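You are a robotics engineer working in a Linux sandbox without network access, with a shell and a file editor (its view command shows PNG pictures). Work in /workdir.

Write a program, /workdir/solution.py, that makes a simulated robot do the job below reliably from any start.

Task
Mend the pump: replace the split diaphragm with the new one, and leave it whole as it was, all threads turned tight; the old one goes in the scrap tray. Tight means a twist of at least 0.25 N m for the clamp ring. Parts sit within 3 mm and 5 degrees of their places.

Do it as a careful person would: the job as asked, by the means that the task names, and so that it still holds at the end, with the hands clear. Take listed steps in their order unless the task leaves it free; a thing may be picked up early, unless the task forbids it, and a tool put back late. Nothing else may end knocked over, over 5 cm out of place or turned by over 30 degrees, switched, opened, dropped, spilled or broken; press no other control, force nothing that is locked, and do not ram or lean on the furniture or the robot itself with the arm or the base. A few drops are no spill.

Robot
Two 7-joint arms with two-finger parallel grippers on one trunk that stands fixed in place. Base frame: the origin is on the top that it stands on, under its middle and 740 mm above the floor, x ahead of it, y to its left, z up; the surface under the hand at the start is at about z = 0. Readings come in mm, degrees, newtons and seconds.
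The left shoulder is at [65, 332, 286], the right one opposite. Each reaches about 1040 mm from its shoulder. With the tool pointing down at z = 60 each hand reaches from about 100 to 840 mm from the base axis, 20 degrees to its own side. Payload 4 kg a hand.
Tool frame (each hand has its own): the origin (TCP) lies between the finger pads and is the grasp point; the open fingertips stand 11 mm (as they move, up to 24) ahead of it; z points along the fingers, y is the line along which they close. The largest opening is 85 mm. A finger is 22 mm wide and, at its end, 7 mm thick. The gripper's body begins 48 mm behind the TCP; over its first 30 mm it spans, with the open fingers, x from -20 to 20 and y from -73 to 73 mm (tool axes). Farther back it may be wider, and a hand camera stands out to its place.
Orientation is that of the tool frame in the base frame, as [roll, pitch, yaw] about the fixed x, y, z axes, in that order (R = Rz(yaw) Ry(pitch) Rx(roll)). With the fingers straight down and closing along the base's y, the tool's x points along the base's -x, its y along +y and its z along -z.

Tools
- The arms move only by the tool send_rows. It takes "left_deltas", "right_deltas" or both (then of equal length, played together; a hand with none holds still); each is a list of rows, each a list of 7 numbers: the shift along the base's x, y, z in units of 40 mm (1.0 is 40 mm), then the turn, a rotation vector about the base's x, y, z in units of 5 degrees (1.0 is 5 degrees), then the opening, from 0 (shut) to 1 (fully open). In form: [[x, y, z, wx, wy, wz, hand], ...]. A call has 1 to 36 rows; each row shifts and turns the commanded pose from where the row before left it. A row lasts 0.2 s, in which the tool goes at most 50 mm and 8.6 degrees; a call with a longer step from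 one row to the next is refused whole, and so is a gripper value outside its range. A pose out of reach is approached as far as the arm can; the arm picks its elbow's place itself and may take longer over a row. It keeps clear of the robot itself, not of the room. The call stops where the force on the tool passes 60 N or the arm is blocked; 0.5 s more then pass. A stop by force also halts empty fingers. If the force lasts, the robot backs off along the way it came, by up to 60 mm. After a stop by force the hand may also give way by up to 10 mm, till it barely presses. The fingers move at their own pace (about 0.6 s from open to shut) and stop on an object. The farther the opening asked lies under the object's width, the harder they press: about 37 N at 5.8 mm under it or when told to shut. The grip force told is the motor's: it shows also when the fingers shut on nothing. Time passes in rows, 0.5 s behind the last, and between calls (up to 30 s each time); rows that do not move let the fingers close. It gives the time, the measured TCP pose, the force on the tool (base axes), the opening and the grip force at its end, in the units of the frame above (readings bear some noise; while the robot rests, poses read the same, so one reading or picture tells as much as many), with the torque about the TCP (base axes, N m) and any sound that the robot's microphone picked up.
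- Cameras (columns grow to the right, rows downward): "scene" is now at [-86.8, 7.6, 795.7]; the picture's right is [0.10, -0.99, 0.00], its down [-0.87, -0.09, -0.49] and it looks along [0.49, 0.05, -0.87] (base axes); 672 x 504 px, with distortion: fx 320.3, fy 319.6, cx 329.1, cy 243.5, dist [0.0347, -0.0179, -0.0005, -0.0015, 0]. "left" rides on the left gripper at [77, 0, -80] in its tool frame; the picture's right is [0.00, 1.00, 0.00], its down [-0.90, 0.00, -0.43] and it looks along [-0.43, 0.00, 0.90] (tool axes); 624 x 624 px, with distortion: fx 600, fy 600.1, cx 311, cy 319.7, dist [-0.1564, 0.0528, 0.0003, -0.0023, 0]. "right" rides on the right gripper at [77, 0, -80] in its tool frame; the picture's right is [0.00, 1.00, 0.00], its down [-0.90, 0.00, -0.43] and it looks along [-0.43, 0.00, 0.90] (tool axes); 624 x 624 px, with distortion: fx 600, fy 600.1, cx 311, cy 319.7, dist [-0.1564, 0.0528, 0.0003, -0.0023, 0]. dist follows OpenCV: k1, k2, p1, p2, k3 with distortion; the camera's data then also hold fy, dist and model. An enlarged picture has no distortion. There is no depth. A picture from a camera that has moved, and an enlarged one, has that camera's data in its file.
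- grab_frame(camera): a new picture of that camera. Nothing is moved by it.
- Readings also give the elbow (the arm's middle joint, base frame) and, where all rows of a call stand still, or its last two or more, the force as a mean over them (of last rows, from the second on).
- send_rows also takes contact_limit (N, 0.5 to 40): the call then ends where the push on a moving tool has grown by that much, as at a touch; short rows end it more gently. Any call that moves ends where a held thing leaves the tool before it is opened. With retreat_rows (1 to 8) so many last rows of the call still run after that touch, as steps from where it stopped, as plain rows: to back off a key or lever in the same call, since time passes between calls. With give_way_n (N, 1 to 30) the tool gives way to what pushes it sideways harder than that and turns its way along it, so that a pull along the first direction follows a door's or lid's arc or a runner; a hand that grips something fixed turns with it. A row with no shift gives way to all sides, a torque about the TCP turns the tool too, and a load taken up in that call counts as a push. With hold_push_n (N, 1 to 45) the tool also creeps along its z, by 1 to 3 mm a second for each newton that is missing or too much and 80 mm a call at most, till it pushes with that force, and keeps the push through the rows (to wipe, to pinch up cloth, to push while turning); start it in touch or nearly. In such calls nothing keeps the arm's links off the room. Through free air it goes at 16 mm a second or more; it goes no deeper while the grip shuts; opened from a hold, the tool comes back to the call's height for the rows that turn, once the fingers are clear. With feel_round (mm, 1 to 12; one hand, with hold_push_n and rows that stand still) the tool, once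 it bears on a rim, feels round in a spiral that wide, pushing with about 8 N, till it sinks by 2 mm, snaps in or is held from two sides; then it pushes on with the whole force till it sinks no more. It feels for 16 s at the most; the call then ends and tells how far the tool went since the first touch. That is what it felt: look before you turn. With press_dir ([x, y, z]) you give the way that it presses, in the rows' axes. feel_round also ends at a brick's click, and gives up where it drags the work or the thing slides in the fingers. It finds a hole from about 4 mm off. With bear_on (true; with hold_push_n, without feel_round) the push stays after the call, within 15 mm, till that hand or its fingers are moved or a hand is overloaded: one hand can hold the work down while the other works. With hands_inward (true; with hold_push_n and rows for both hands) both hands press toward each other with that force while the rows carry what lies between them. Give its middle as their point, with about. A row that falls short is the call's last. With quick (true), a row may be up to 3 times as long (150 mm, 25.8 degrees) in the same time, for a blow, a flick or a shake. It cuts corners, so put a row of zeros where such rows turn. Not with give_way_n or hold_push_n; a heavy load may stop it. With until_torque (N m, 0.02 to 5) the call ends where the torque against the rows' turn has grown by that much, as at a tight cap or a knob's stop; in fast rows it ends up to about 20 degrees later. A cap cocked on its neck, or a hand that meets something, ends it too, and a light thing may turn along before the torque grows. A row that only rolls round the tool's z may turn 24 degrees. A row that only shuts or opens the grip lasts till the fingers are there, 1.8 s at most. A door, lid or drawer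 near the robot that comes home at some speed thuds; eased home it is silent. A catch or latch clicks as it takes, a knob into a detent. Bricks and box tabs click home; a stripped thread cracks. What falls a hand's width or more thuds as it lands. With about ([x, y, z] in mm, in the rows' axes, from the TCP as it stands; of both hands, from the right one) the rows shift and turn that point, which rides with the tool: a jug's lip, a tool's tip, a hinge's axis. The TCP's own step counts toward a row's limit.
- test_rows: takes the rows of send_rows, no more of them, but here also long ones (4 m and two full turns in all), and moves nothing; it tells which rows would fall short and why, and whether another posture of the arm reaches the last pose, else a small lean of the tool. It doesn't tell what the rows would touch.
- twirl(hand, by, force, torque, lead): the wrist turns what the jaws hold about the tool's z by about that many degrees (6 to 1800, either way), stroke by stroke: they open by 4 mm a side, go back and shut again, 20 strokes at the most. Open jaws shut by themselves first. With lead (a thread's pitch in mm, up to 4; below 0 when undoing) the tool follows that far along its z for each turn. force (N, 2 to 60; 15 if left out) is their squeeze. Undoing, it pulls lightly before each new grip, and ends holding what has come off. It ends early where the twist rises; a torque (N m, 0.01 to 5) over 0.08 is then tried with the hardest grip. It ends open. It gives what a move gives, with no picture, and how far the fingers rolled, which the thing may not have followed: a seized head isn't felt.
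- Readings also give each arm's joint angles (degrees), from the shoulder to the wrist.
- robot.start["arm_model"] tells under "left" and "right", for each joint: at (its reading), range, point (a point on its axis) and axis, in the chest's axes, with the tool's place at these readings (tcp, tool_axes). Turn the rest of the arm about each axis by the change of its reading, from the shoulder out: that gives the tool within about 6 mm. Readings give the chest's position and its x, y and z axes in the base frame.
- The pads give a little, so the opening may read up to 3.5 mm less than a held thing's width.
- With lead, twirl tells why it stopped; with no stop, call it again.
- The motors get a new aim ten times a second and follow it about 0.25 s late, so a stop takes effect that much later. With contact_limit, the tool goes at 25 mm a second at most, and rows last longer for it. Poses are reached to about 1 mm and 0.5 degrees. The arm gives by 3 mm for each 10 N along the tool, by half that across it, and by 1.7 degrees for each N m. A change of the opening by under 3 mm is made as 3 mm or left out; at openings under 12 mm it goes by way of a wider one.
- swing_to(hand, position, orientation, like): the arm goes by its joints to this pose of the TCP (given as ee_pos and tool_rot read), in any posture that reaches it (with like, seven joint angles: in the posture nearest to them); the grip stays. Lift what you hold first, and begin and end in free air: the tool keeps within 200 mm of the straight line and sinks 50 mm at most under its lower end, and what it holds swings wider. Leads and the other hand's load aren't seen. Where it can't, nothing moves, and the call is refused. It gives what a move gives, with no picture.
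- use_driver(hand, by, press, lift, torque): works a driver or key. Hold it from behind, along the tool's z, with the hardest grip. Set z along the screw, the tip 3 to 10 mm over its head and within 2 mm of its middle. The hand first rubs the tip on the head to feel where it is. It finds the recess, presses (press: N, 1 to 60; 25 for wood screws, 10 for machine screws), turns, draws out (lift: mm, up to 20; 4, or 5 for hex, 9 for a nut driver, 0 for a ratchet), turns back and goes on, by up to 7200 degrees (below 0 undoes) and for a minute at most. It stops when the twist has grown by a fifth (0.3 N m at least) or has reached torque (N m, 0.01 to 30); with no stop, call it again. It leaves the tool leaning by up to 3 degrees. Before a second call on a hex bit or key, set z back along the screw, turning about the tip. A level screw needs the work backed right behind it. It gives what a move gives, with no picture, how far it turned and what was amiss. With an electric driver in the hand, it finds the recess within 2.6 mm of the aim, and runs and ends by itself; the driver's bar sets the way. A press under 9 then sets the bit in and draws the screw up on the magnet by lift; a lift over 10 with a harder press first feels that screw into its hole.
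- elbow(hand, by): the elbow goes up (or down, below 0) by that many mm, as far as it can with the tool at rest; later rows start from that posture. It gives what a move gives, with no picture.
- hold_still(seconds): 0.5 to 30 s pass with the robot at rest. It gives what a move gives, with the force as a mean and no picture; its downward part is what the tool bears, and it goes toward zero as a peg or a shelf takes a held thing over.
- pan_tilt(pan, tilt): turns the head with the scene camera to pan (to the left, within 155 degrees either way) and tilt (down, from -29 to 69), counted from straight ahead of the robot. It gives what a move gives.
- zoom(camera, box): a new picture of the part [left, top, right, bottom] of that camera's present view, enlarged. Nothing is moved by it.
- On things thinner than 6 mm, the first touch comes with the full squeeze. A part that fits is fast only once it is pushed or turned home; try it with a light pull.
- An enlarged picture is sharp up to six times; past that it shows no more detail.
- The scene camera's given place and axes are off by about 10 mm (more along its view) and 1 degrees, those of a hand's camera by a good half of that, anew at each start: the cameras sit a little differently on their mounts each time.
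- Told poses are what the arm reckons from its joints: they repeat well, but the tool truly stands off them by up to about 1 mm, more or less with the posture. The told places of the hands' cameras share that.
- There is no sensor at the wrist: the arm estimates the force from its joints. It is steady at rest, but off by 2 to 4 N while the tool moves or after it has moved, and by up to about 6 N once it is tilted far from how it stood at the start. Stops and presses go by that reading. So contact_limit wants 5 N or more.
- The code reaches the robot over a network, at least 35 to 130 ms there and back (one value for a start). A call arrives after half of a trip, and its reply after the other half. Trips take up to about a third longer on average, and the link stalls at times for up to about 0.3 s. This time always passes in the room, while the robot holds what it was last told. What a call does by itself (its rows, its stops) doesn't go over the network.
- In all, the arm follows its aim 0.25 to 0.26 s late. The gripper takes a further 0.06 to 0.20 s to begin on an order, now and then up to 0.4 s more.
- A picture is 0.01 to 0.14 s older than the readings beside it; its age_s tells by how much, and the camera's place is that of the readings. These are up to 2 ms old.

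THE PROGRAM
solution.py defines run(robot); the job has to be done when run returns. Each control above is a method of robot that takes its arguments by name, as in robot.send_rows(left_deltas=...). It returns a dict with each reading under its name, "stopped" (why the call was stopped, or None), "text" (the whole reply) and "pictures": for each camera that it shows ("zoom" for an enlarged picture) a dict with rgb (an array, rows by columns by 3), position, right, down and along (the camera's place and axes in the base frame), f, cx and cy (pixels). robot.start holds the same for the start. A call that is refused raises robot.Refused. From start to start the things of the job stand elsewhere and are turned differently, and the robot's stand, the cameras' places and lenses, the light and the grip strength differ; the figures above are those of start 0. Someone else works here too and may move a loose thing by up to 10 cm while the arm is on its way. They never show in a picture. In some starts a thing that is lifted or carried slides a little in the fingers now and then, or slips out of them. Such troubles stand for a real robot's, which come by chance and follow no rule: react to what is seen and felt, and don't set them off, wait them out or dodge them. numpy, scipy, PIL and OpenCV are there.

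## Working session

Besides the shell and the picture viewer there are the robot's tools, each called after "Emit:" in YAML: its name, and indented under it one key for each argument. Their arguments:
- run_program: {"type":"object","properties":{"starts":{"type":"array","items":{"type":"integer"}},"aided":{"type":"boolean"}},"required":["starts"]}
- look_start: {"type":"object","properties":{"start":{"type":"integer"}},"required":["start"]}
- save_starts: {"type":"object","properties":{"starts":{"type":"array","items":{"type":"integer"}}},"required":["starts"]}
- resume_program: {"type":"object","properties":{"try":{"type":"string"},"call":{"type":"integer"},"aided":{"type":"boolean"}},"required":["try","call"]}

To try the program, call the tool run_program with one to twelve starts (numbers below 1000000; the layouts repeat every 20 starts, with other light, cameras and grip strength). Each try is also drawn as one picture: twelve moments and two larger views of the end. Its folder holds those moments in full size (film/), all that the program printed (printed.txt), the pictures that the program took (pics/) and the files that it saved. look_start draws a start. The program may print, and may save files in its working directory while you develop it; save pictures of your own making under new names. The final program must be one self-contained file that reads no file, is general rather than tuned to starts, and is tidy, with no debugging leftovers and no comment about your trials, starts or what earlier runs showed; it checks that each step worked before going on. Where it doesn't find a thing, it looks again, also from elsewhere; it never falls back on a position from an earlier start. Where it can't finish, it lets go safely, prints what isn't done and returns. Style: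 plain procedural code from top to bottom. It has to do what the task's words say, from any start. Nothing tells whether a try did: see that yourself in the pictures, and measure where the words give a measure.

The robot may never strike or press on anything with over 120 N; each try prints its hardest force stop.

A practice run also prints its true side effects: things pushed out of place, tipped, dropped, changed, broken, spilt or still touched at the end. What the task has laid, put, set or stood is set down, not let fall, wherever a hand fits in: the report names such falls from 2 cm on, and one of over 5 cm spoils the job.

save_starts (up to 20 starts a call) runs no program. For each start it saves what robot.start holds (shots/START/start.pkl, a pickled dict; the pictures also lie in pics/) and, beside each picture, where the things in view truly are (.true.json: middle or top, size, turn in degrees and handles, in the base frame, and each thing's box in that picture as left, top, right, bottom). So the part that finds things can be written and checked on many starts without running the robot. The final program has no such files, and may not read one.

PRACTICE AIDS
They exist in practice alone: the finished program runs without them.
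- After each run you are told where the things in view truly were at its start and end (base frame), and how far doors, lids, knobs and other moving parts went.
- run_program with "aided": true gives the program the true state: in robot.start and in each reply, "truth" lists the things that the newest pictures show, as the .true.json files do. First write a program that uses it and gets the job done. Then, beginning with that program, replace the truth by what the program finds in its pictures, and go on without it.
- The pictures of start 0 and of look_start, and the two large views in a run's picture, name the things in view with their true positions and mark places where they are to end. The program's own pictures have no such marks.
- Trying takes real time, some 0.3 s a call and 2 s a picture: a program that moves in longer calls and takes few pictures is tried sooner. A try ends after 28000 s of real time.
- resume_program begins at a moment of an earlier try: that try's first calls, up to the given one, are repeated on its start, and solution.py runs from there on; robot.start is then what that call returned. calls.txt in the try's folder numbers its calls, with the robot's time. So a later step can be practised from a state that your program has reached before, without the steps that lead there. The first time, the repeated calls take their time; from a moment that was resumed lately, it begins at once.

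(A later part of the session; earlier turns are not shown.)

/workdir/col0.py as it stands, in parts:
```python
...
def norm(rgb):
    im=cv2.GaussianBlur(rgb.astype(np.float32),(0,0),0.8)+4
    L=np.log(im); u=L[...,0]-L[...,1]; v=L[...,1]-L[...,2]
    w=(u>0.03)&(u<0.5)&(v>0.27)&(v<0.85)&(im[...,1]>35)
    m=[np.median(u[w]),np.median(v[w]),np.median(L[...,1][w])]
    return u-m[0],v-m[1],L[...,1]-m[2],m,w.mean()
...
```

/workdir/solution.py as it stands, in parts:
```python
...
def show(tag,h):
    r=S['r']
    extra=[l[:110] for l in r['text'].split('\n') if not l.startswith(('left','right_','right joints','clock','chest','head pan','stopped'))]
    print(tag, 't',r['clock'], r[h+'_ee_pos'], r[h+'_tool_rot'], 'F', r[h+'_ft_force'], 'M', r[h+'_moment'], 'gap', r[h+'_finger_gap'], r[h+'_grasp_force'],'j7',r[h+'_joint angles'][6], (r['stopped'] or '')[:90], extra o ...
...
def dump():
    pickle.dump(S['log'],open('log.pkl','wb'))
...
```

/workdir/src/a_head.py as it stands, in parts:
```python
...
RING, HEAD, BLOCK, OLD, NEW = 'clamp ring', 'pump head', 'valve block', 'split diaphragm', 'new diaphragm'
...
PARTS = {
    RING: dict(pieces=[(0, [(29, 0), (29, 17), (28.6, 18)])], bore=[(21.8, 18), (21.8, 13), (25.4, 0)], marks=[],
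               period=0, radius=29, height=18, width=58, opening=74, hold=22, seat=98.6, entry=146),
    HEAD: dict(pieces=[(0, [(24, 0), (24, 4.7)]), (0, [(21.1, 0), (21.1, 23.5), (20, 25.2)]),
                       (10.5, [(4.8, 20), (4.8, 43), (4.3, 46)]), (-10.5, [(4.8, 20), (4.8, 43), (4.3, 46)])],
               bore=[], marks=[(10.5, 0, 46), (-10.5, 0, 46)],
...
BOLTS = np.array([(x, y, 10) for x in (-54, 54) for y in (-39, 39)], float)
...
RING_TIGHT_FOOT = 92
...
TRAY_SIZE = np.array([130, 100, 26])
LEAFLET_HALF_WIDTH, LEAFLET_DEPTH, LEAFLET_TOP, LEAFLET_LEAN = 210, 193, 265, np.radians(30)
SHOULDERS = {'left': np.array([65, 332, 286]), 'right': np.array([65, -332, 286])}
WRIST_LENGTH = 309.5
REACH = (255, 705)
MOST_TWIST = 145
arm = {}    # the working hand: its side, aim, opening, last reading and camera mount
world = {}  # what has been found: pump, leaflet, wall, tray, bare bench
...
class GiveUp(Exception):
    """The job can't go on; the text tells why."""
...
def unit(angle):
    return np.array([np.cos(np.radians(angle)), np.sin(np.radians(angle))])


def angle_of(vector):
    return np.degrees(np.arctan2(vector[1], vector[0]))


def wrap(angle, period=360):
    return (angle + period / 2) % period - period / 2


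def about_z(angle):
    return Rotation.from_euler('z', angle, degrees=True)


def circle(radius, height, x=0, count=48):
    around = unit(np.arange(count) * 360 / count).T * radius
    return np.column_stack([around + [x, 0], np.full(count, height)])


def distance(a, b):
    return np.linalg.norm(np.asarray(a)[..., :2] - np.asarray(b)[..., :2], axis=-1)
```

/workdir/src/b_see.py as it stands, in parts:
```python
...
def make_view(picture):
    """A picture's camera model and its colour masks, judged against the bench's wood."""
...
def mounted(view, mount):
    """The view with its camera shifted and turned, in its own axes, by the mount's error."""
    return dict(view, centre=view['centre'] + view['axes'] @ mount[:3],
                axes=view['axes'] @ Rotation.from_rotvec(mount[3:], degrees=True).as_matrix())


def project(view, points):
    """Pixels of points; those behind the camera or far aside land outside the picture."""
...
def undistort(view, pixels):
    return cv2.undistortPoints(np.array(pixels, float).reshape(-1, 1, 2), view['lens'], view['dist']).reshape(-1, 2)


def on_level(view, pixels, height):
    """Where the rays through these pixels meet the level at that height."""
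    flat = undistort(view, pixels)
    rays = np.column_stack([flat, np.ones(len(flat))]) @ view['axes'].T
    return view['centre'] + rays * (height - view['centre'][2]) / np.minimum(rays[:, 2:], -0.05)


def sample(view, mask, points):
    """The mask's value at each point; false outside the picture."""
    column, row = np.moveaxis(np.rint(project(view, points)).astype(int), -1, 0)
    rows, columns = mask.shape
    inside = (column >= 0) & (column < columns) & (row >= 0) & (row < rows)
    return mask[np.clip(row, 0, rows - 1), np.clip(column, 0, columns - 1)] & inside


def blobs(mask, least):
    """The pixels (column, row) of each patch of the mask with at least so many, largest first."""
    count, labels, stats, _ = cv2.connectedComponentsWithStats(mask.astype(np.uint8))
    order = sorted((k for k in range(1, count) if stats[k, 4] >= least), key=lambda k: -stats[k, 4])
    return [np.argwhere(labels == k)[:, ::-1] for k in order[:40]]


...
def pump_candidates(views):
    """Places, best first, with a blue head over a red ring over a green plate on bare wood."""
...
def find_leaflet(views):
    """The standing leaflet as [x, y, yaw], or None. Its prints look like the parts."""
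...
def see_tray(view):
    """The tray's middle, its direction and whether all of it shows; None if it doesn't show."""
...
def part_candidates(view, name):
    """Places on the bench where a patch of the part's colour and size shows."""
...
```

```bash
cd /workdir && cat > src/c_fit.py <<'E'
# ---------------------------------------------------------------- measuring a part

def solids(name):
    """The part's convex pieces, each as the points of its circles."""
    return [np.vstack([circle(radius, height, x) for radius, height in profile]) for x, profile in PARTS[name]['pieces']]


def middle_of(name, foot, turn):
    return foot + turn.apply([0, 0, PARTS[name]['height'] / 2])


def tilt_of(turn):
    return np.degrees(np.arccos(np.clip(turn.as_matrix()[2, 2], -1, 1)))


def spin_of(turn):
    return angle_of(turn.apply([1, 0, 0]))


def flatten(view, points):
    seen = (points - view['centre']) @ view['axes']
    return seen[:, :2] / seen[:, 2:]


def dark_spots(view, near, scale):
    """Pixels at the middles of the round dark spots, 4 to 8 mm across, within a region."""
    size = int(10 * scale) | 1
    depth = cv2.morphologyEx(view['light'], cv2.MORPH_BLACKHAT, cv2.getStructuringElement(cv2.MORPH_ELLIPSE, (size, size)))
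    found = []
    for pixels in blobs((depth > 0.7) & near, 6 * scale ** 2):
        narrow, wide = 4 * np.sqrt(np.linalg.eigvalsh(np.cov(pixels.T))) / scale
        if narrow > 2.8 and wide < 9 and len(pixels) > 0.72 * narrow * wide * scale ** 2:
            found.append(pixels.mean(0))
    return np.reshape(found, (-1, 2))


def evidence(view, name, middle):
    """The outline and the marks of the part that shows about there, as undistorted image points."""
    shape = PARTS[name]
    away = np.linalg.norm(middle - view['centre'])
    scale = view['lens'][0, 0] / away
    pixel = project(view, middle)
    patch = np.zeros(view['light'].shape, bool)
    for pixels in blobs(ndimage.binary_opening(view['masks'][name] & ~view['fingers'], iterations=2), 25 * scale ** 2):
        offsets = np.linalg.norm(pixels - pixel, axis=1) / scale
        if np.median(offsets) < 1.7 * shape['radius']:
            patch[pixels[:, 1], pixels[:, 0]] = True
    if not shape['bore']:
        patch = ndimage.binary_fill_holes(patch)
    shown = ~ndimage.binary_dilation(view['fingers'], iterations=3, border_value=1)
    edges = np.vstack([np.argwhere((patch[:, 1:] != patch[:, :-1]) & shown[:, 1:])[:, ::-1] + [0.5, 0],
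                       np.argwhere((patch[1:] != patch[:-1]) & shown[1:])[:, ::-1] + [0, 0.5]])
    if len(edges) < 60:
        return None
    marks = np.zeros((0, 2))
    if shape['marks']:
        rows, columns = np.indices(patch.shape)
        near = np.hypot(columns - pixel[0], rows - pixel[1]) < 1.6 * shape['radius'] * scale
        marks = dark_spots(view, near & ~view['fingers'], scale)
    return dict(away=away, outline=undistort(view, edges[np.linspace(0, len(edges) - 1, 160).astype(int)]),
                marks=undistort(view, marks) if len(marks) else marks, mark_pixels=marks)


def outline_gaps(view, seen, name, foot, turn):
    """How far each point of the outline lies outside the part's silhouette, were it there."""
    ways = circle(1, 0)[:, :2].T
    extents = seen['outline'] @ ways

    def outside(points):
        return (extents - (flatten(view, turn.apply(points) + foot) @ ways).max(0)).max(1)

    gaps = np.min([outside(points) for points in solids(name)], 0)
    if PARTS[name]['bore']:
        gaps = np.maximum(gaps, -np.max([outside(circle(*rim)) for rim in PARTS[name]['bore']], 0))
    return gaps * seen['away']


def mark_gaps(view, seen, name, foot, turn):
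    """The offset of each spot that was seen from the nearest of the part's marks."""
    if not len(seen['marks']):
        return np.zeros((0, 2))
    offsets = seen['marks'][:, None] - flatten(view, turn.apply(PARTS[name]['marks']) + foot)
    nearest = np.linalg.norm(offsets, axis=2).argmin(1)
    return offsets[np.arange(len(offsets)), nearest] * seen['away']


def softened(gaps, scale):
    """Gaps whose squares grow only slowly beyond the scale, so that stray points count little."""
    return np.sign(gaps) * np.sqrt(np.log1p((gaps / scale) ** 2)) * scale


def fit_part(name, views, foot, turn, firmness):
    """The part's foot and turn near the guess, and the share of its outline that fits.

    firmness holds the height and the tilt to the guess. None if the part doesn't show.
    """
    sights = [(view, evidence(view, name, middle_of(name, foot, turn))) for view in views]
    sights = [(view, seen) for view, seen in sights if seen]
    if not sights:
        return None
    hold = np.array([0.01, 0.01, firmness, firmness / 3, firmness / 3, 0.01])

    def placed(change):
        return foot + change[:3], Rotation.from_rotvec(change[3:], degrees=True) * turn

    def misfit(change, scale):
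        terms = [change * hold]
        for view, seen in sights:
            terms.append(softened(outline_gaps(view, seen, name, *placed(change)), scale))
            terms.append(4 * softened(mark_gaps(view, seen, name, *placed(change)).ravel(), scale))
        return np.concatenate(terms)

    change = np.zeros(6)
    for scale in (4, 1, 0.3):
        change = least_squares(misfit, change, args=(scale,), diff_step=None, ftol=1e-4, max_nfev=25).x
    gaps = np.concatenate([outline_gaps(view, seen, name, *placed(change)) for view, seen in sights])
    marks = sum((np.linalg.norm(mark_gaps(view, seen, name, *placed(change)), axis=1) < 1.2).sum() for view, seen in sights)
    foot, turn = placed(change)
    return dict(foot=foot, turn=turn, fit=np.mean(abs(gaps) < 0.7), marks=marks)


def fit_upright(name, view, foot, spin):
    """The fit of the part standing at that height, with the spin nearest to the given one."""
    period = PARTS[name]['period']
    best = fit_part(name, [view], foot, about_z(spin), 30)
    if best and best['marks'] < len(PARTS[name]['marks']):
        others = [fit_part(name, [view], best['foot'], about_z(spin + period * k / 3), 30) for k in (-1, 0, 1)]
        best = max([best] + [other for other in others if other], key=lambda found: found['marks'] + found['fit'])
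    if best:
        best['turn'] = about_z(spin + (wrap(spin_of(best['turn']) - spin, period) if period else 0))
    return best


E
cat > src/d_move.py <<'E'
# ---------------------------------------------------------------- the arm's reach and the room

def tool_turn(pose):
    pose = np.asarray(pose)
    return Rotation.from_euler('ZYX', np.stack([pose[..., 3], pose[..., 4], np.full(pose.shape[:-1], 180)], -1), degrees=True)


def drawn_back(pose, by):
    """The pose moved back along the fingers."""
    return np.r_[pose[:3] - tool_turn(pose).apply([0, 0, by]), pose[3:]]


def raised(pose, by):
    return pose + [0, 0, by, 0, 0]


def bearing(place):
    """The direction of a place from the shoulder; the hand's twist is its heading less this."""
    return angle_of((np.asarray(place)[..., :2] - SHOULDERS[arm['side']][:2]).T)


def wrist_of(poses):
    """The wrist, counted from the shoulder."""
    return poses[..., :3] - tool_turn(poses).apply([0, 0, WRIST_LENGTH]) - SHOULDERS[arm['side']]


def reachable(pose):
    wrist = wrist_of(pose)
    return (REACH[0] <= np.linalg.norm(wrist) <= REACH[1] and np.linalg.norm(wrist[:2]) > 205
            and abs(pose[3] - bearing(pose)) <= MOST_TWIST)


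def posts(skip):
    """What stands on the bench, as upright cylinders [x, y, radius, top]."""
    found = [[0, 0, 75, 900]] + [[*shoulder[:2], 65, 200] for shoulder in SHOULDERS.values()]
    found += [[*world['pump'], radius, top] for radius, top in ((82, 12), (45, 50), (28, 100))]
    if world.get('tray') and 'tray' not in skip:
        found += [[*(world['tray']['middle'] + side * unit(world['tray']['angle'])), 62, TRAY_SIZE[2]] for side in (-22, 22)]
    for name, part in parts.items():
        if name not in skip and name != arm.get('held'):
            points = part['turn'].apply(np.vstack(solids(name))) + part['foot']
            middle = middle_of(name, part['foot'], part['turn'])
            found.append([*middle[:2], distance(points, middle).max(), points[:, 2].max()])
    return np.array(found)


def room_at(points, skip=()):
    """How far points are at least from everything but the bench's top."""
    things = posts(skip)
    room = np.maximum(distance(points[..., None, :], things) - things[:, 2], points[..., 2:] - things[:, 3]).min(-1)
    if world.get('leaflet') is not None:
        offset = points[..., :2] - world['leaflet'][:2]
        across, back, up = offset @ unit(world['leaflet'][2]), offset @ unit(world['leaflet'][2] + 90), points[..., 2]
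        before_face = up * np.sin(LEAFLET_LEAN) - back * np.cos(LEAFLET_LEAN)
        outside = np.max([abs(across) - LEAFLET_HALF_WIDTH, before_face, back - LEAFLET_DEPTH, up - LEAFLET_TOP], 0)
        room = np.minimum(room, outside - 15)
        room = np.minimum(room, world['wall'][2] - points[..., :2] @ world['wall'][:2] - 20)
    return room


def hand_room(poses, opening, skip=()):
    """The least room round the hand and its load, taken as balls, at each pose."""
    side = opening / 2
    balls = [(0, 0, -65, 30), (77, 0, -85, 24), (0, 0, -130, 55), (55, 0, -150, 45), (0, 0, -220, 55)]
    for sign in (-1, 1):
        balls += [(0, sign * (side + 3), 12, 13), (0, sign * (side + 12), -20, 18), (0, sign * (side / 2 + 28), -58, 26)]
    if arm.get('held'):
        balls.append((0, 0, PARTS[arm['held']]['hold'] - 12, PARTS[arm['held']]['radius'] + 4))
    balls = np.array(balls, float)
    poses = np.atleast_2d(poses)
    points = poses[:, None, :3] + np.einsum('pij,bj->pbi', tool_turn(poses).as_matrix(), balls[:, :3])
    return (room_at(points, skip) - balls[:, 3]).min(1)


# ---------------------------------------------------------------- moving

def reading(name):
    return np.array(arm['reply'][arm['side'] + '_' + name], float)


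def measured_turn():
    return Rotation.from_euler('xyz', reading('tool_rot'), degrees=True)


def measured_pose(heading_near):
    along, closing = measured_turn().as_matrix().T[[2, 1]]
    heading = heading_near + wrap(angle_of(closing) + 90 - heading_near)
    return np.r_[reading('ee_pos'), heading, np.degrees(np.arctan2(-along[:2] @ unit(heading), -along[2]))]


def take_arm(side, reply):
    """Make this the arm that the moves go to."""
    arm.update(side=side, reply=reply, held=None, mount=np.zeros(6))
    twist = reading('joint angles')[6] * (1 if side == 'right' else -1)
    arm.update(aim=measured_pose(bearing(reading('ee_pos')) + twist), turn=measured_turn(),
               opening=min(85, float(reading('finger_gap'))))


def follow(robot, corners, step=40, turn_step=8, **options):
    """Go through the poses in straight lines. Returns why the arm stopped early, or None."""
    path = [arm['aim']]
    for corner in corners:
        change = corner - path[-1]
        count = max(1, np.linalg.norm(change[:3]) / step, np.linalg.norm(change[3:]) / turn_step)
        path += list(np.linspace(path[-1], corner, int(np.ceil(count)) + 1)[1:])
    for first in range(0, len(path) - 1, 36):
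        stretch = np.array(path[first:first + 37])
        turns = [arm['turn']] + list(tool_turn(stretch[1:]))
        rows = [[*(stretch[k + 1, :3] - stretch[k, :3]) / 40, *(turns[k + 1] * turns[k].inv()).as_rotvec(degrees=True) / 5,
                 arm['opening'] / 85] for k in range(len(stretch) - 1)]
        arm['reply'] = robot.send_rows(**{arm['side'] + '_deltas': np.array(rows).tolist()}, **options)
        stopped = arm['reply']['stopped']
        if not stopped and np.linalg.norm(reading('ee_pos') - stretch[-1, :3]) > 15:
            stopped = 'fell short'
        if stopped:
            passed = np.linspace(stretch[:-1], stretch[1:], 40).reshape(-1, 5)
            arm['aim'] = min(passed, key=lambda pose: np.linalg.norm(pose[:3] - reading('ee_pos'))
                             + abs(wrap(pose[3] - angle_of(measured_turn().apply([0, 1, 0])) - 90)))
        else:
            arm['aim'] = stretch[-1]
        arm['turn'] = tool_turn(arm['aim'])
        if stopped:
            if np.linalg.norm(reading('ee_pos') - arm['aim'][:3]) > 4:
                arm.update(aim=measured_pose(arm['aim'][3]), turn=measured_turn())
                follow(robot, [arm['aim']])
            return stopped
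    return None


def set_opening(robot, opening):
    arm['opening'] = float(np.clip(opening, 0, 85))
    follow(robot, [arm['aim']] * 2)


def level_route(start, goal, height):
    """Poses from over the start to over the goal that bend round the shoulder where they must."""
    route = np.linspace(start, goal, int(distance(start, goal) / 35 + abs(goal[3] - start[3]) / 7.5) + 2)
    route[:, 2] = height
    twists = np.linspace(start[3] - bearing(start), goal[3] - bearing(goal), len(route))
    wrists = wrist_of(route)
    out = np.linalg.norm(wrists[:, :2], axis=1)
    farthest = np.sqrt(np.maximum((REACH[1] + 10) ** 2 - wrists[:, 2] ** 2, 300 ** 2))
    allowed = np.clip(out, min(REACH[0], out[0], out[-1]), farthest)
    route[:, :2] += wrists[:, :2] * (allowed / out - 1)[:, None]
    route[:, 3] = bearing(route) + twists
    return route


def travel(robot, goal, least_height=0):
    """Go to the pose through free air, as low as is clear. False if a load was lost on the way."""
    start = arm['aim']
    heights = max(start[2], goal[2], least_height) + np.arange(0, 300, 15)
    routes = [level_route(start, goal, height) for height in heights]
    route = next((route for route in routes if hand_room(route, arm['opening']).min() > 10), None)
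    if route is None:
        raise GiveUp('there is no free way for the hand')
    stopped = follow(robot, [route[0], *route, route[-1], goal], step=30 if arm['held'] else 40)
    if arm['held'] and not still_held():
        return False
    if stopped:
        raise GiveUp('the arm was stopped on its way: ' + stopped)
    return True


def still_held():
    """Whether the fingers still stand at the load's width; if not, note where it was lost."""
    name = arm['held']
    if name and reading('finger_gap') < arm['gap'] - 4:
        foot, turn = load_pose()
        parts[name] = dict(foot=foot * [1, 1, 0], turn=about_z(spin_of(turn)))
        arm['held'] = None
    return arm['held'] is not None


def load_pose():
    """Foot and turn of what the hand holds."""
    return reading('ee_pos') + measured_turn().apply(arm['load_foot']), measured_turn() * arm['load_turn']


def note_load(foot, turn):
    arm.update(load_foot=measured_turn().inv().apply(foot - reading('ee_pos')), load_turn=measured_turn().inv() * turn)


def look(robot):
    """A view from the working hand's camera, with the pixels that its fingers cover."""
    view = mounted(make_view(robot.grab_frame(camera=arm['side'])['pictures'][arm['side']]), arm['mount'])
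    gap = reading('finger_gap')
    tip = np.interp(gap, [20, 42, 58, 85], [24.5, 22.6, 19.8, 12])
    fingers = np.zeros(view['light'].shape, np.uint8)
    for sign in (-1, 1):
        corners = [(x, sign * (gap / 2 + y), z) for x in (-12, 12) for y, z in ((-0.5, tip), (9, tip), (-0.5, -25), (32, -25))]
        pixels = project(view, reading('ee_pos') + measured_turn().apply(corners))
        cv2.fillConvexPoly(fingers, cv2.convexHull(pixels.astype(np.int32)), 1)
    return dict(view, fingers=fingers > 0)


def look_around(robot, camera='scene'):
    return make_view(robot.grab_frame(camera=camera)['pictures'][camera])


E
cat > src/e_survey.py <<'E'
# ---------------------------------------------------------------- getting ready

def map_bench(views):
    """Note the leaflet, the wall behind it, and where the bench is bare."""
    grid = np.stack(np.meshgrid(np.arange(-400, 1100, 10.0), np.arange(-1100, 1100, 10.0), [0.0], indexing='ij'), -1)[:, :, 0]
    bare = ndimage.binary_opening(np.any([sample(view, view['masks']['wood'], grid) for view in views], 0))
    bare = ndimage.binary_closing(bare)
    labels, _ = ndimage.label(bare)
    bare = labels == np.bincount(labels[bare]).argmax()
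    world.update(bench=grid[bare], margins=10 * ndimage.distance_transform_edt(bare)[bare], leaflet=find_leaflet(views))
    if world['leaflet'] is not None:
        normals = unit(world['leaflet'][2] + 90 + np.arange(-20, 21))
        depths = ((world['bench'][:, :2] - world['leaflet'][:2]) @ normals).max(0)
        normal = normals[:, depths.argmin()]
        world['wall'] = np.r_[normal, world['leaflet'][:2] @ normal + max(depths.min(), LEAFLET_DEPTH)]


def note_loose_things(views):
    """Note the tray and the new diaphragm from the last views that show them."""
    for view in views:
        tray = see_tray(view)
        if tray and (tray['whole'] or not world.get('tray')):
            world['tray'] = tray
        for place in part_candidates(view, NEW)[:1]:
            parts[NEW] = dict(foot=np.r_[place, 0], turn=about_z(0))


def work_places():
    places = [world['pump']] * 3 + [part['foot'][:2] for part in parts.values()]
    return np.array(places + ([world['tray']['middle']] if world.get('tray') else []))


def choose_side():
    """The arm that has the work nearest to the middle of its reach."""
    def strain(side):
        spans = distance(work_places(), SHOULDERS[side])
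        return np.sum(np.maximum(abs(spans - 440) - 130, 0) ** 2) + abs(spans[0] - 440)
    return min(SHOULDERS, key=strain)


def park(robot):
    """Draw the arm in, to where it is far from the work and from the wall."""
    outward = 1 if arm['side'] == 'left' else -1
    twist = np.clip(arm['aim'][3] - bearing(arm['aim']), -MOST_TWIST, MOST_TWIST)
    poses = np.array([[*(SHOULDERS[arm['side']][:2] + 270 * unit(outward * way)), 390, outward * way + twist, 0]
                      for way in range(-45, 61, 5)])
    apart = distance(poses[:, None], work_places()).min(1)
    scores = np.minimum(apart, 450) + 5 * np.minimum(hand_room(poses, 85), 60) - 0.05 * distance(poses, arm['aim'])
    travel(robot, poses[scores.argmax()])


def pump_features(view, place):
    """Pixels of the plate's bolts and of the head's two barb holes, for a pump about there."""
    green = view['masks']['green']
    bolts = np.reshape([pixels.mean(0) for pixels in blobs(ndimage.binary_fill_holes(green) & ~green, 25)
                        if len(pixels) < 900], (-1, 2))
    if len(bolts):
        bolts = bolts[abs(distance(on_level(view, bolts, BOLTS[0, 2]), place) - np.hypot(*BOLTS[0, :2])) < 20]
    head = evidence(view, HEAD, np.r_[place, 130])
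    holes = head['mark_pixels'] if head else []
    if len(holes) != 2 or abs(distance(*on_level(view, holes, 146)) - 21) > 4:
        return None
    return dict(view=view, bolts=bolts, holes=holes)


def solve_mount(sights):
    """The camera's mount error and the pump's place and yaw that explain all sights together."""
    first = on_level(sights[-1]['view'], sights[-1]['holes'], 146)
    head_top = PARTS[HEAD]['seat'] + PARTS[HEAD]['height']

    def misfit(values, scale, rings):
        terms = [values[:6] * [0.01, 0.01, 0.01, 0.1, 0.1, 0.1]]
        place = np.r_[values[6:8], 0]
        bolts = about_z(values[8]).apply(BOLTS) + place
        for sight, ring in zip(sights, rings):
            view = mounted(sight['view'], values[:6])
            middle = on_level(view, sight['holes'], head_top).mean(0)
            terms.append(softened((middle - place)[:2], scale) * (0.3 if ring else 1))
            for bolt in on_level(view, sight['bolts'], BOLTS[0, 2]) if len(sight['bolts']) else []:
                terms.append(softened((bolt - bolts[distance(bolts, bolt).argmin()])[:2], scale))
            if ring:
                gaps = outline_gaps(view, ring, RING, place + [0, 0, RING_TIGHT_FOOT], about_z(0))
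                terms.append(0.3 * softened(gaps, scale / 2))
        return np.concatenate(terms)

    values = np.r_[np.zeros(6), first.mean(0)[:2], angle_of(first[1] - first[0])]
    for scale in (10, 2):
        values = least_squares(misfit, values, args=(scale, [None] * len(sights)), ftol=1e-5).x
    rings = []
    for sight in sights:
        view = mounted(sight['view'], values[:6])
        foot = np.r_[values[6:8], RING_TIGHT_FOOT]
        ring = evidence(view, RING, foot + [0, 0, 9])
        if ring:
            ring['outline'] = ring['outline'][outline_gaps(view, dict(ring), RING, foot, about_z(0)) > -1.5]
        rings.append(ring)
    solution = least_squares(misfit, values, args=(0.5, rings), ftol=1e-6)
    return solution.x, np.median(abs(misfit(solution.x, 5, [None] * len(sights))[6:]))


def measure_pump(robot):
    """Look at the pump from all sides; this also calibrates the hand's camera. Returns the views."""
    way = -1 if arm['aim'][3] > bearing(arm['aim']) else 1
    sights, views = [], []
    for twist, ahead, aside, height in ((-135, -20, 0, 260), (-70, 0, 35, 215), (0, -35, -30, 250), (70, 15, -25, 205),
                                        (135, -25, 30, 240), (90, 0, 0, 175), (-90, 0, 0, 175)):
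        heading = bearing(world['pump']) + way * twist
        place = world['pump'] + ahead * unit(heading) + aside * unit(heading + 90)
        travel(robot, np.r_[place, height, heading, 0], least_height=0 if views else 310)
        views.append(look(robot))
        if not sights:
            near = [place for place in pump_candidates(views[-1:]) if distance(place, world['pump']) < 70]
            world['pump'] = near[0] if near else world['pump']
        sight = pump_features(views[-1], world['pump'])
        if sight:
            sights.append(sight)
        elif len(views) > 2 and not sights:
            return None
    if len(sights) < 4:
        return None
    values, error = solve_mount(sights)
    if error > 0.6:
        return None
    arm['mount'] = values[:6]
    world.update(pump=values[6:8], yaw=values[8])
    return [mounted(view, arm['mount']) for view in views]


def get_ready(robot):
    """Find the pump and what is round it, choose the arm, and measure the pump closely."""
    views = [make_view(robot.start['pictures'][camera]) for camera in ('scene', 'left', 'right')]
    reply = robot.start
    for pan in (None, 0, -45, 45):
        if pan is not None:
            reply = robot.pan_tilt(pan=pan, tilt=60)
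            views += [look_around(robot, camera) for camera in ('scene', 'left', 'right')]
        places = pump_candidates(views)
        if not places:
            continue
        world['pump'] = places[0]
        map_bench(views)
        note_loose_things(views)
        side = choose_side()
        take_arm('left' if side == 'right' else 'right', reply)
        park(robot)
        take_arm(side, arm['reply'])
        close_views = measure_pump(robot)
        if close_views:
            map_bench(views + close_views)
            note_loose_things(close_views)
            for name in (OLD, BLOCK, HEAD, RING):
                parts[name] = dict(foot=np.r_[world['pump'], PARTS[name]['seat']], turn=about_z(world['yaw']))
            parts[RING]['foot'][2] = RING_TIGHT_FOOT
            return
        views = []
    raise GiveUp('the pump was not found')


E
cat > src/z_dev.py <<'E'


# ======== DEV ========
import pickle as _pk, time as _tm, traceback as _tb
np.set_printoptions(precision=1, suppress=True, linewidth=200)
_LOG = []; _T = {}
class _Proxy:
    def __init__(s, r): s.r = r; s.start = r.start; s.Refused = r.Refused; s.n = 0; s.calls = 0; s.eat(r.start)
    def eat(s, rep):
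        t = rep.get('truth') or []
        t = t if isinstance(t, list) else t['things']
        for o in t: _T[o['name']] = o
        _T['_now'] = [o['name'] for o in t]
        return t
    def __getattr__(s, k):
        def f(**kw):
            rep = getattr(s.r, k)(**kw); s.calls += 1; _T['_call'] = s.calls
            if rep.get('pictures'):
                t = s.eat(rep)
                for c, p in rep['pictures'].items():
                    _LOG.append(dict(cam=c, pic={a: b for a, b in p.items() if a != 'rgb'}, png=cv2.imencode('.png', p['rgb'])[1], truth=t, call=s.calls,
                        stack=[x.name for x in _tb.extract_stack()[-6:-1]], arm={a: (b if a != 'reply' else {x: y for x, y in b.items() if x not in ('pictures', 'arm_model')}) for a, b in arm.items()},
                        parts={a: dict(b) for a, b in parts.items()}, world={a: b for a, b in world.items() if a not in ('bench', 'margins')}))
            ex = [l[:150] for l in rep['text'].split('\n') if l.startswith(('heard', 'out of', 'row ')) or 'reach' in l]
            if ex: print('   !', s.calls, k, ex)
            if rep.get('stopped') and not (kw.get('contact_limit') or kw.get('until_torque')): print('   !stop', s.calls, rep['stopped'][:200])
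            return rep
        return f
def _cmp(name, foot, turn):
    o = _T.get(name)
    if name not in _T['_now']: return ''
    per = PARTS[name]['period']
    return f" | err {middle_of(name, foot, turn) - o['centre']} spin {wrap(spin_of(turn) - o['yaw'], per) if per else 0:.1f} T tilt {o['tilt']} z {o['foot_top_z'][0]} yaw {o['yaw']}"
def _wrap(fn, say):
    g = globals()
    if fn not in g: return
    old = g[fn]
    def new(*a, **k):
        r = old(*a, **k)
        try:
            t = say(r, *a, **k)
            if t: print(f"[{_T.get('_call')}|{len(_LOG)-1}] {fn}", t)
        except Exception as e: print('dev', fn, repr(e))
        return r
    g[fn] = new
_wrap('solve_mount', lambda r, s: f"n={len(s)} bolts={[len(x['bolts']) for x in s]} {np.array2string(r[0], precision=2)} err {r[1]:.2f}" + (f" truth {_T[HEAD]['centre']} {_T[HEAD]['yaw']}" if HEAD in _T else ''))
_wrap('park', lambda r, rb: f"{arm['side']} {arm['aim']} wall {world.get('wall')}")
_wrap('locate', lambda r, rb, n, *a, **k: f"{n} {parts[n]['foot']} tilt {tilt_of(parts[n]['turn']):.0f} fit {parts[n].get('fit', -1):.2f} m{parts[n].get('marks')}" + _cmp(n, parts[n]['foot'], parts[n]['turn']))
_wrap('grasp', lambda r, rb, n, *a, **k: f"{n} {r} aim {arm['aim']} gap {reading('finger_gap')} {reading('grasp_force')}")
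_wrap('check_load', lambda r, rb, *a, **k: f"{arm['held']} {r} {arm['load_foot']} tilt {tilt_of(load_pose()[1]):.1f} fit {arm.get('fit')}" + (_cmp(arm['held'], *load_pose()) if arm['held'] else ''))
_wrap('lower', lambda r, rb, *a, **k: f"{arm['held']} {r} F {reading('ft_force')} at {reading('ee_pos')[:2] - arm['aim'][:2]}")
_wrap('turn_ring', lambda r, rb, *a, **k: f"{a} {(r or '')[:20]} aim {arm['aim'][2:4]} M {reading('moment')[2]} F {reading('ft_force')} j7 {reading('joint angles')[6]}")
_run = run
def run(robot):
    p = _Proxy(robot); t0 = _tm.time()
    try: _run(p)
    except Exception: _tb.print_exc(file=__import__('sys').stdout)
    finally:
        _pk.dump(_LOG, open('log.pkl', 'wb')); print('calls', p.calls, 'pics', len(_LOG), 'clock', arm.get('reply', {}).get('clock'), 'real', round(_tm.time() - t0))
E
cat > src/x_cal.py <<'E'
def run(robot):
    get_ready(robot)
    print(world['tray'], parts.get(NEW,{}).get('foot'), world['leaflet'], world['wall'])
E
cat src/a_head.py src/b_see.py src/c_fit.py src/d_move.py src/e_survey.py src/x_cal.py src/z_dev.py > solution.py
cat > t_fit.py <<'E'
import time,pickle
exec(''.join(open(f'src/{f}.py').read() for f in ('a_head','b_see','c_fit','d_move','e_survey')))
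np.set_printoptions(precision=2,suppress=True,linewidth=200)
L7=pickle.load(open('v/log007.pkl','rb')); L8=pickle.load(open('v/log008.pkl','rb'))
class Rb:
    def grab_frame(s,camera): return {'pictures':{camera:s.e['pic']}}
rb=Rb()
def V(e):
    rb.e=e; arm.update(side='right',reply=e['r']); return look(rb)
arm['mount']=np.zeros(6)
S=[pump_features(V(e),np.array([224,-96.])) for e in L7[:8]]
print([(len(s['bolts'])) if s else None for s in S]); t=time.time()
v,err=solve_mount([s for s in S if s]); print(v,err,time.time()-t, np.load('v/m11.npy'))
arm['mount']=v[:6]
for L,idx,n in ((L7,[13,14,15],RING),(L8,[24,25,26,30],RING),(L7,[16,17,18,19,20],HEAD),(L8,[16,17,18,23],HEAD),(L7,[21,22,23,24,25],BLOCK),(L8,[8,9,10,15],BLOCK),(L7,[26,27,28,29,30],OLD),(L8,[0,1,2,7],NEW)):
  for i in idx:
    e=L[i]; o=[o for o in e['truth'] if o['name']==n][0]; c=np.array(o['centre']); foot=c-[0,0,PARTS[n]['height']/2]; view=V(e); t=time.time()
    a=fit_upright(n,view,foot+[3,-3,0],o['yaw']+10); t=time.time()-t
    if not a: print(n,e['tag'],None); continue
    b=fit_part(n,[view],a['foot'],a['turn'],0.3)
    print(f"{n:16}{e['tag']:24}",a['foot']-foot,f"spin {wrap(spin_of(a['turn'])-o['yaw'],PARTS[n]['period'] or 1e-3):.1f} fit {a['fit']:.2f} m{a['marks']} {t:.2f}s | free",b['foot']-foot,f"tilt {tilt_of(b['turn']):.1f} ({o['tilt']}) fit {b['fit']:.2f}")
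E
python3 t_fit.py
```

```text
[4, 2, 4, 4, 4, 4, 2, 3]
[-32.45   6.35  -4.71   0.18   8.22 -17.72 219.67 -99.23 -70.29] 0.19544274411340015 0.49811410903930664 [-7.18  0.9  -7.04  0.29  0.19 -0.9 ]
clamp ring      held                     [0.25 0.23 0.  ] spin 0.0 fit 0.78 m0 0.05s | free [0.42 0.25 0.13] tilt 1.2 (0) fit 0.79
clamp ring      over                     [-0.37 -0.54  0.  ] spin 0.0 fit 0.76 m0 0.05s | free [-0.17 -0.75  0.19] tilt 1.7 (1) fit 0.90
clamp ring      put clamp ring           [-0.36 -0.52  0.  ] spin 0.0 fit 1.00 m0 0.04s | free [-0.64 -0.17  0.79] tilt 1.2 (0) fit 1.00
clamp ring      table clamp ring         [-0.07 -0.49  0.  ] spin 0.0 fit 1.00 m0 0.05s | free [-0.32  0.01  0.99] tilt 0.8 (0) fit 1.00
clamp ring      gripped clamp ring       [-0.51 -0.31  0.  ] spin 0.0 fit 0.97 m0 0.04s | free [-0.65 -0.03  0.39] tilt 0.2 (0) fit 0.98
clamp ring      over clamp ring          [-0.57 -0.32  0.  ] spin 0.0 fit 0.68 m0 0.05s | free [-0.54 -0.14  0.94] tilt 1.4 (0) fit 0.93
clamp ring      in clamp ring            [-0.69 -0.01  0.  ] spin 0.0 fit 0.78 m0 0.07s | free [-1.41  0.99  0.68] tilt 2.1 (0) fit 0.83
pump head       above pump head          [-0.22 -0.09  0.  ] spin 20.0 fit 0.67 m2 0.12s | free [-0.54  1.45  1.69] tilt 0.6 (0) fit 0.94
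pump head       gripped pump head        [-0.23  0.76  0.  ] spin 19.8 fit 0.94 m2 0.13s | free [-0.65  1.11  0.94] tilt 0.7 (0) fit 0.94
pump head       held pump head           [-0.35  0.3  -0.  ] spin 19.9 fit 0.94 m2 0.14s | free [-0.86  0.12  0.15] tilt 1.1 (1) fit 0.98
pump head       over                     [-0.64  0.54 -0.  ] spin 19.9 fit 0.94 m2 0.14s | free [-0.81  0.31 -0.  ] tilt 0.8 (0) fit 0.96
pump head       put pump head            [-0.21  0.45 -0.  ] spin 19.2 fit 1.00 m2 0.10s | free [-0.1   0.3  -0.13] tilt 0.4 (0) fit 1.00
pump head       table pump head          [-0.09  0.76 -0.  ] spin 19.2 fit 1.00 m2 0.10s | free [ 0.08  0.55 -0.15] tilt 0.6 (0) fit 1.00
pump head       gripped pump head        [ 0.    0.09 -0.  ] spin 19.6 fit 0.76 m2 0.14s | free [-0.03 -0.23 -0.13] tilt 0.7 (0) fit 0.78
pump head       over pump head           [-0.01  0.32 -0.  ] spin 19.5 fit 0.93 m2 0.14s | free [-0.1   0.09 -0.03] tilt 0.6 (0) fit 0.95
pump head       done pump head           [-0.3   0.13  0.  ] spin 19.7 fit 0.88 m2 0.11s | free [-0.87  1.42  1.94] tilt 0.2 (0) fit 1.00
valve block     above valve block        [-0.52  0.37 -0.  ] spin 19.6 fit 0.59 m5 0.09s | free [-0.1  -0.67 -1.49] tilt 0.5 (0) fit 0.69
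valve block     gripped valve block      [-0.46  0.53 -0.  ] spin 19.5 fit 0.03 m4 0.43s | free [ 2.86 -6.75 -8.12] tilt 3.7 (0) fit 0.56
valve block     held valve block         [-0.12  0.26 -0.  ] spin 19.4 fit 0.30 m4 0.45s | free [-0.19 -0.06 -1.45] tilt 2.1 (0) fit 0.53
valve block     over                     [-0.53  0.32 -0.  ] spin 19.5 fit 0.53 m5 0.42s | free [-0.54  0.03 -1.23] tilt 1.8 (1) fit 0.63
valve block     put valve block          [-1.11  0.1  -0.  ] spin 19.7 fit 1.00 m5 0.08s | free [-1.02  0.13 -0.23] tilt 0.4 (0) fit 1.00
valve block     table valve block        [ 0.22  0.21 -0.  ] spin 19.6 fit 0.97 m5 0.08s | free [ 0.53 -0.14 -0.91] tilt 0.5 (0) fit 1.00
valve block     gripped valve block      [ 0.19  0.14 -0.  ] spin 19.7 fit 0.41 m4 0.44s | free [ 0.57 -0.74 -2.14] tilt 1.4 (0) fit 0.64
valve block     over valve block         [-0.13  0.03 -0.  ] spin 20.0 fit 0.39 m4 0.42s | free [ 0.37 -0.65 -2.21] tilt 2.1 (0) fit 0.64
valve block     done valve block         [-0.35  0.35 -0.  ] spin 19.8 fit 0.66 m5 0.09s | free [ 0.63 -1.92 -2.53] tilt 2.5 (0) fit 0.74
split diaphragm above split diaphragm    [-1.02  6.81  0.  ] spin 0.0 fit 0.16 m0 0.06s | free [-1.27  6.54  0.54] tilt 4.1 (0) fit 0.17
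split diaphragm gripped split diaphragm  [ 1.11 -4.41  0.  ] spin 0.0 fit 0.55 m0 0.06s | free [ 0.98 -3.74  0.11] tilt 3.6 (0) fit 0.55
split diaphragm held split diaphragm     [-4.35 23.3  -0.  ] spin 0.0 fit 0.19 m0 0.07s | free [-8.71 23.55 -2.14] tilt 31.5 (0) fit 0.21
split diaphragm over                     [-2.81 -1.41 -0.  ] spin 0.0 fit 0.44 m0 0.06s | free [-8.92  2.98 -1.97] tilt 37.2 (1) fit 0.39
split diaphragm put split diaphragm      [-0.53 -0.9  -0.  ] spin 0.0 fit 0.61 m0 0.06s | free [-0.11 -1.64 -3.52] tilt 3.1 (0) fit 1.00
new diaphragm   table new diaphragm      [ 0.4  -0.27  0.  ] spin -0.0 fit 1.00 m0 0.04s | free [0.05 0.4  1.64] tilt 0.8 (0) fit 1.00
new diaphragm   gripped new diaphragm    [-1.74 -1.17 -0.  ] spin -0.0 fit 0.55 m0 0.06s | free [-0.06 -3.58 -2.08] tilt 21.8 (0) fit 0.75
new diaphragm   over new diaphragm       [-2.59 -0.6  -0.  ] spin -0.0 fit 0.63 m0 0.05s | free [-8.99  5.86 -1.12] tilt 34.2 (0) fit 0.57
new diaphragm   done new diaphragm       [ 0.93 -1.96 -0.  ] spin 0.0 fit 0.76 m0 0.04s | free [ 0.51 -0.88  2.08] tilt 7.2 (0) fit 1.00
```

```bash
cd /workdir && cat > viz.py <<'E'
def overlay(rgb,view,name,foot,turn,size=400,label=''):
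    im=rgb[:,:,::-1].copy(); im=np.clip(im*(150/np.percentile(im,70)),0,255).astype(np.uint8)
    mid=middle_of(name,foot,turn); seen=evidence(view,name,mid)
    c,_=cv2.findContours(view['fingers'].astype(np.uint8),cv2.RETR_LIST,cv2.CHAIN_APPROX_NONE); cv2.drawContours(im,c,-1,(255,255,0),1)
    if seen:
        g=outline_gaps(view,seen,name,foot,turn)
        px=project(view,view['centre']+100*np.c_[seen['outline'],np.ones(len(g))]@view['axes'].T)
        for q,d in zip(px,g): cv2.circle(im,(int(round(q[0])),int(round(q[1]))),1,(0,255,0) if abs(d)<0.7 else (255,0,255),-1)
        for q in seen['mark_pixels']: cv2.circle(im,(int(round(q[0])),int(round(q[1]))),2,(0,255,255),-1)
    for x,prof in PARTS[name]['pieces']:
        for r,z in prof:
            for q in project(view,turn.apply(circle(r,z,x))+foot): cv2.circle(im,(int(round(q[0])),int(round(q[1]))),0,(255,255,255),-1)
    h=int(min(311,max(60,1.7*PARTS[name]['radius']*600/np.linalg.norm(mid-view['centre']))))
    c=np.clip(project(view,mid).astype(int),h,623-h); im=cv2.resize(im[c[1]-h:c[1]+h,c[0]-h:c[0]+h],(size,size),interpolation=cv2.INTER_CUBIC)
    cv2.putText(im,label,(4,14),0,0.45,(0,0,255),1); return im
def sheet(ims,cols,out='v/a.png'):
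    ims=list(ims)
    while len(ims)%cols: ims.append(np.zeros_like(ims[0]))
    cv2.imwrite(out,np.vstack([np.hstack(ims[i:i+cols]) for i in range(0,len(ims),cols)]))
E
cat > t2.py <<'E'
src=open('t_fit.py').read().split("arm['mount']=np.zeros(6)")[0]; exec(src); exec(open('viz.py').read())
for e in L7[:8]: print(e['r']['right_ee_pos'],e['r']['right_tool_rot'])
arm['mount']=np.load('v/m11.npy'); ims=[]
for L,i,n in ((L8,0,NEW),(L8,1,NEW),(L8,2,NEW),(L8,7,NEW),(L7,26,OLD),(L7,28,OLD),(L7,30,OLD),(L7,21,BLOCK),(L7,23,BLOCK),(L8,10,BLOCK),(L7,16,HEAD),(L8,26,RING)):
    e=L[i]; o=[o for o in e['truth'] if o['name']==n][0]; foot=np.array(o['centre'])-[0,0,PARTS[n]['height']/2]
    ims.append(overlay(e['pic']['rgb'],V(e),n,foot,about_z(o['yaw']),450,e['tag']))
sheet(ims,4)
E
python3 t2.py
```

```text
[221.0, -99.7, 260.0] [179.8, -0.4, 170.0]
[219.6, -100.3, 260.4] [-179.9, 0.2, 89.9]
[219.4, -100.2, 260.4] [179.9, -0.1, 9.8]
[220.3, -100.3, 260.3] [179.9, 0.2, -69.9]
[220.1, -99.9, 189.7] [-179.9, -0.2, -69.7]
[220.5, -99.9, 189.8] [-179.9, 0.2, 10.2]
[218.9, -99.7, 189.9] [179.9, 0.0, 89.7]
[220.4, -99.8, 189.9] [179.9, 0.0, 169.9]
```

View /workdir/v/a.png

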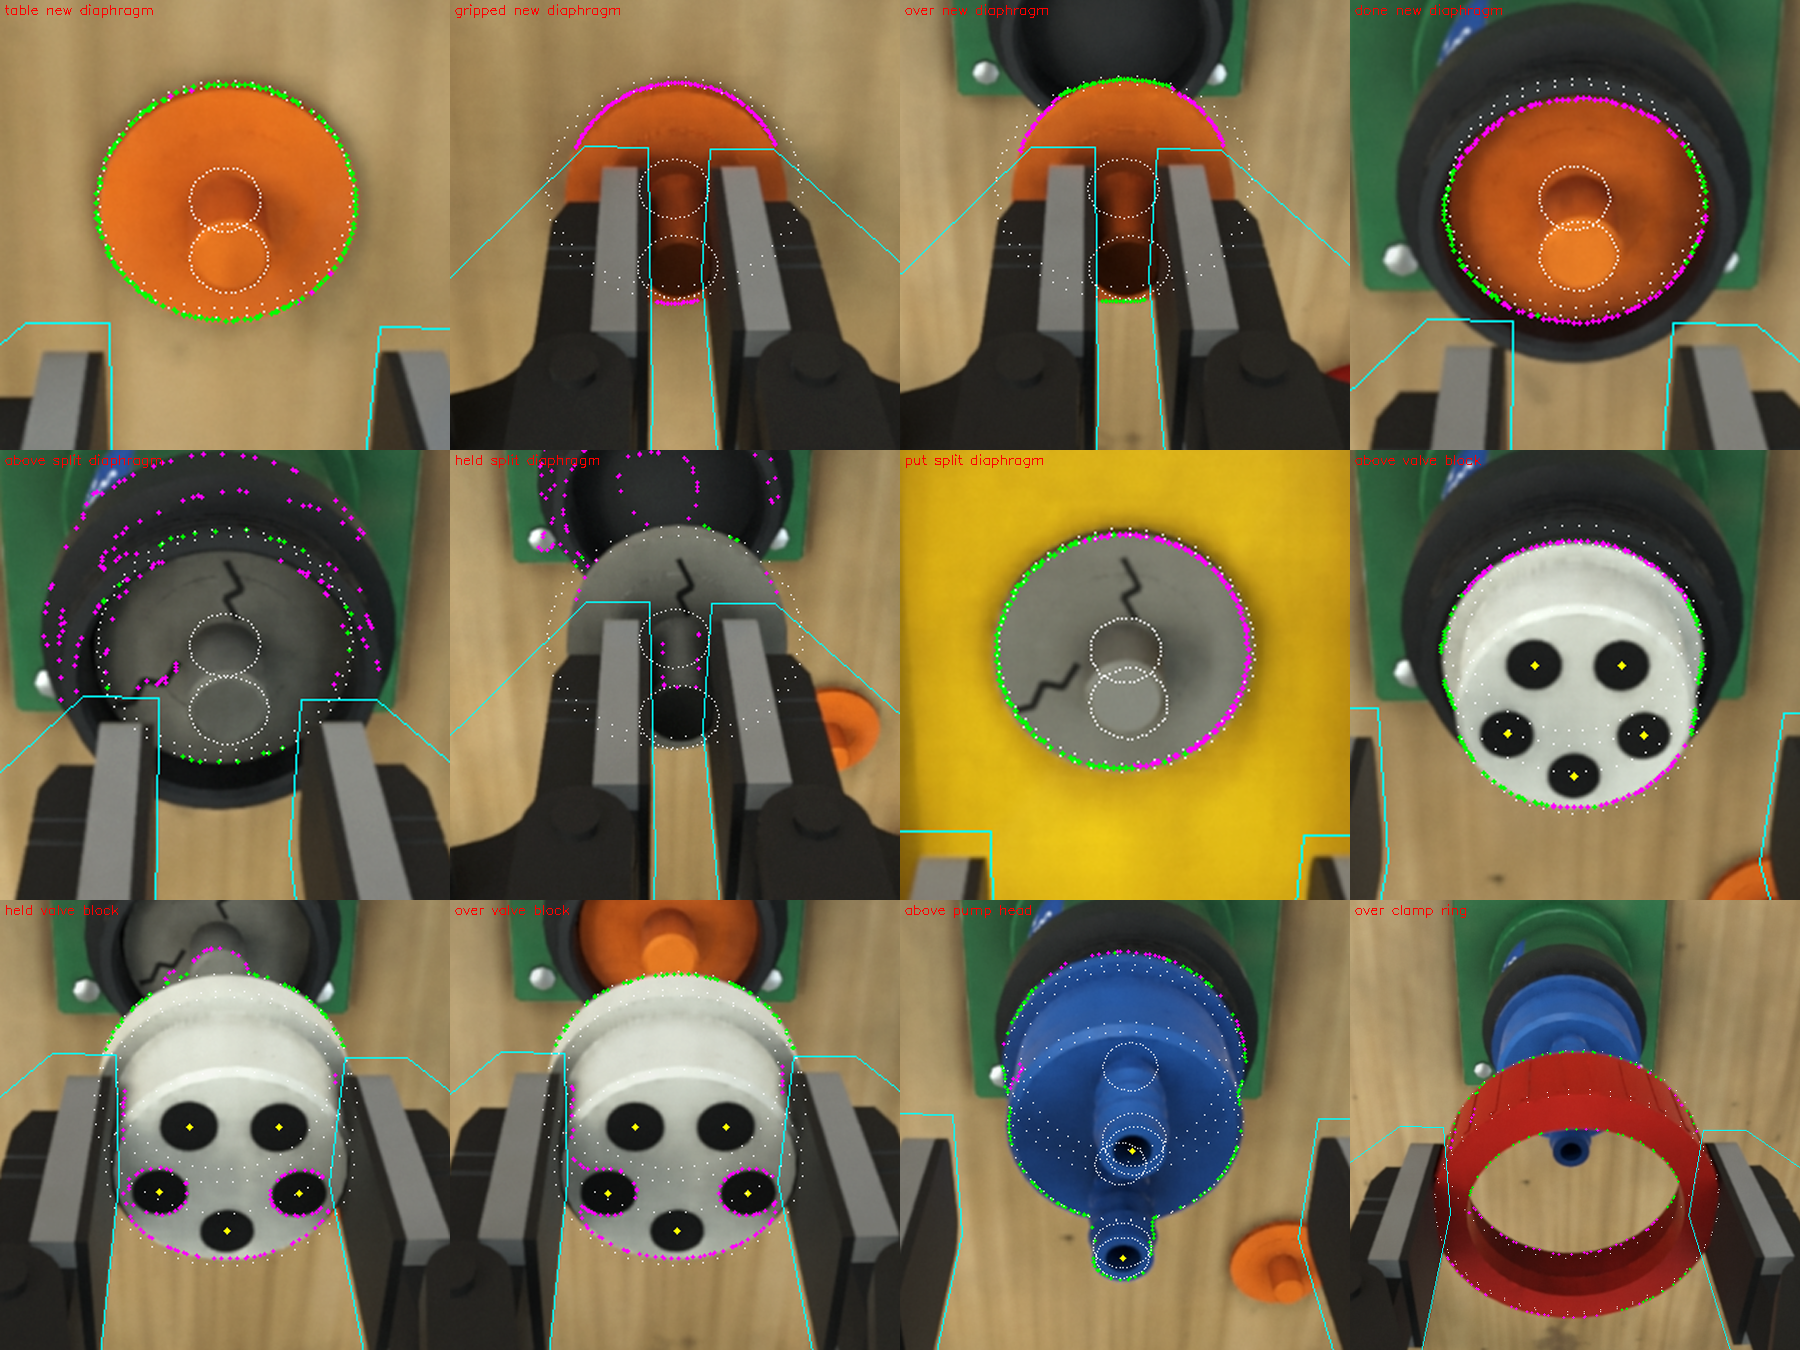

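```bash
cd /workdir && sed -i 's/values\[:6\] \* \[0.01, 0.01, 0.01, 0.1, 0.1, 0.1\]/values[:6] * [0.03, 0.03, 0.03, 0.3, 0.3, 0.3]/' src/e_survey.py && cat src/a_head.py src/b_see.py src/c_fit.py src/d_move.py src/e_survey.py src/x_cal.py src/z_dev.py > solution.py
```

```text
(no output)
```

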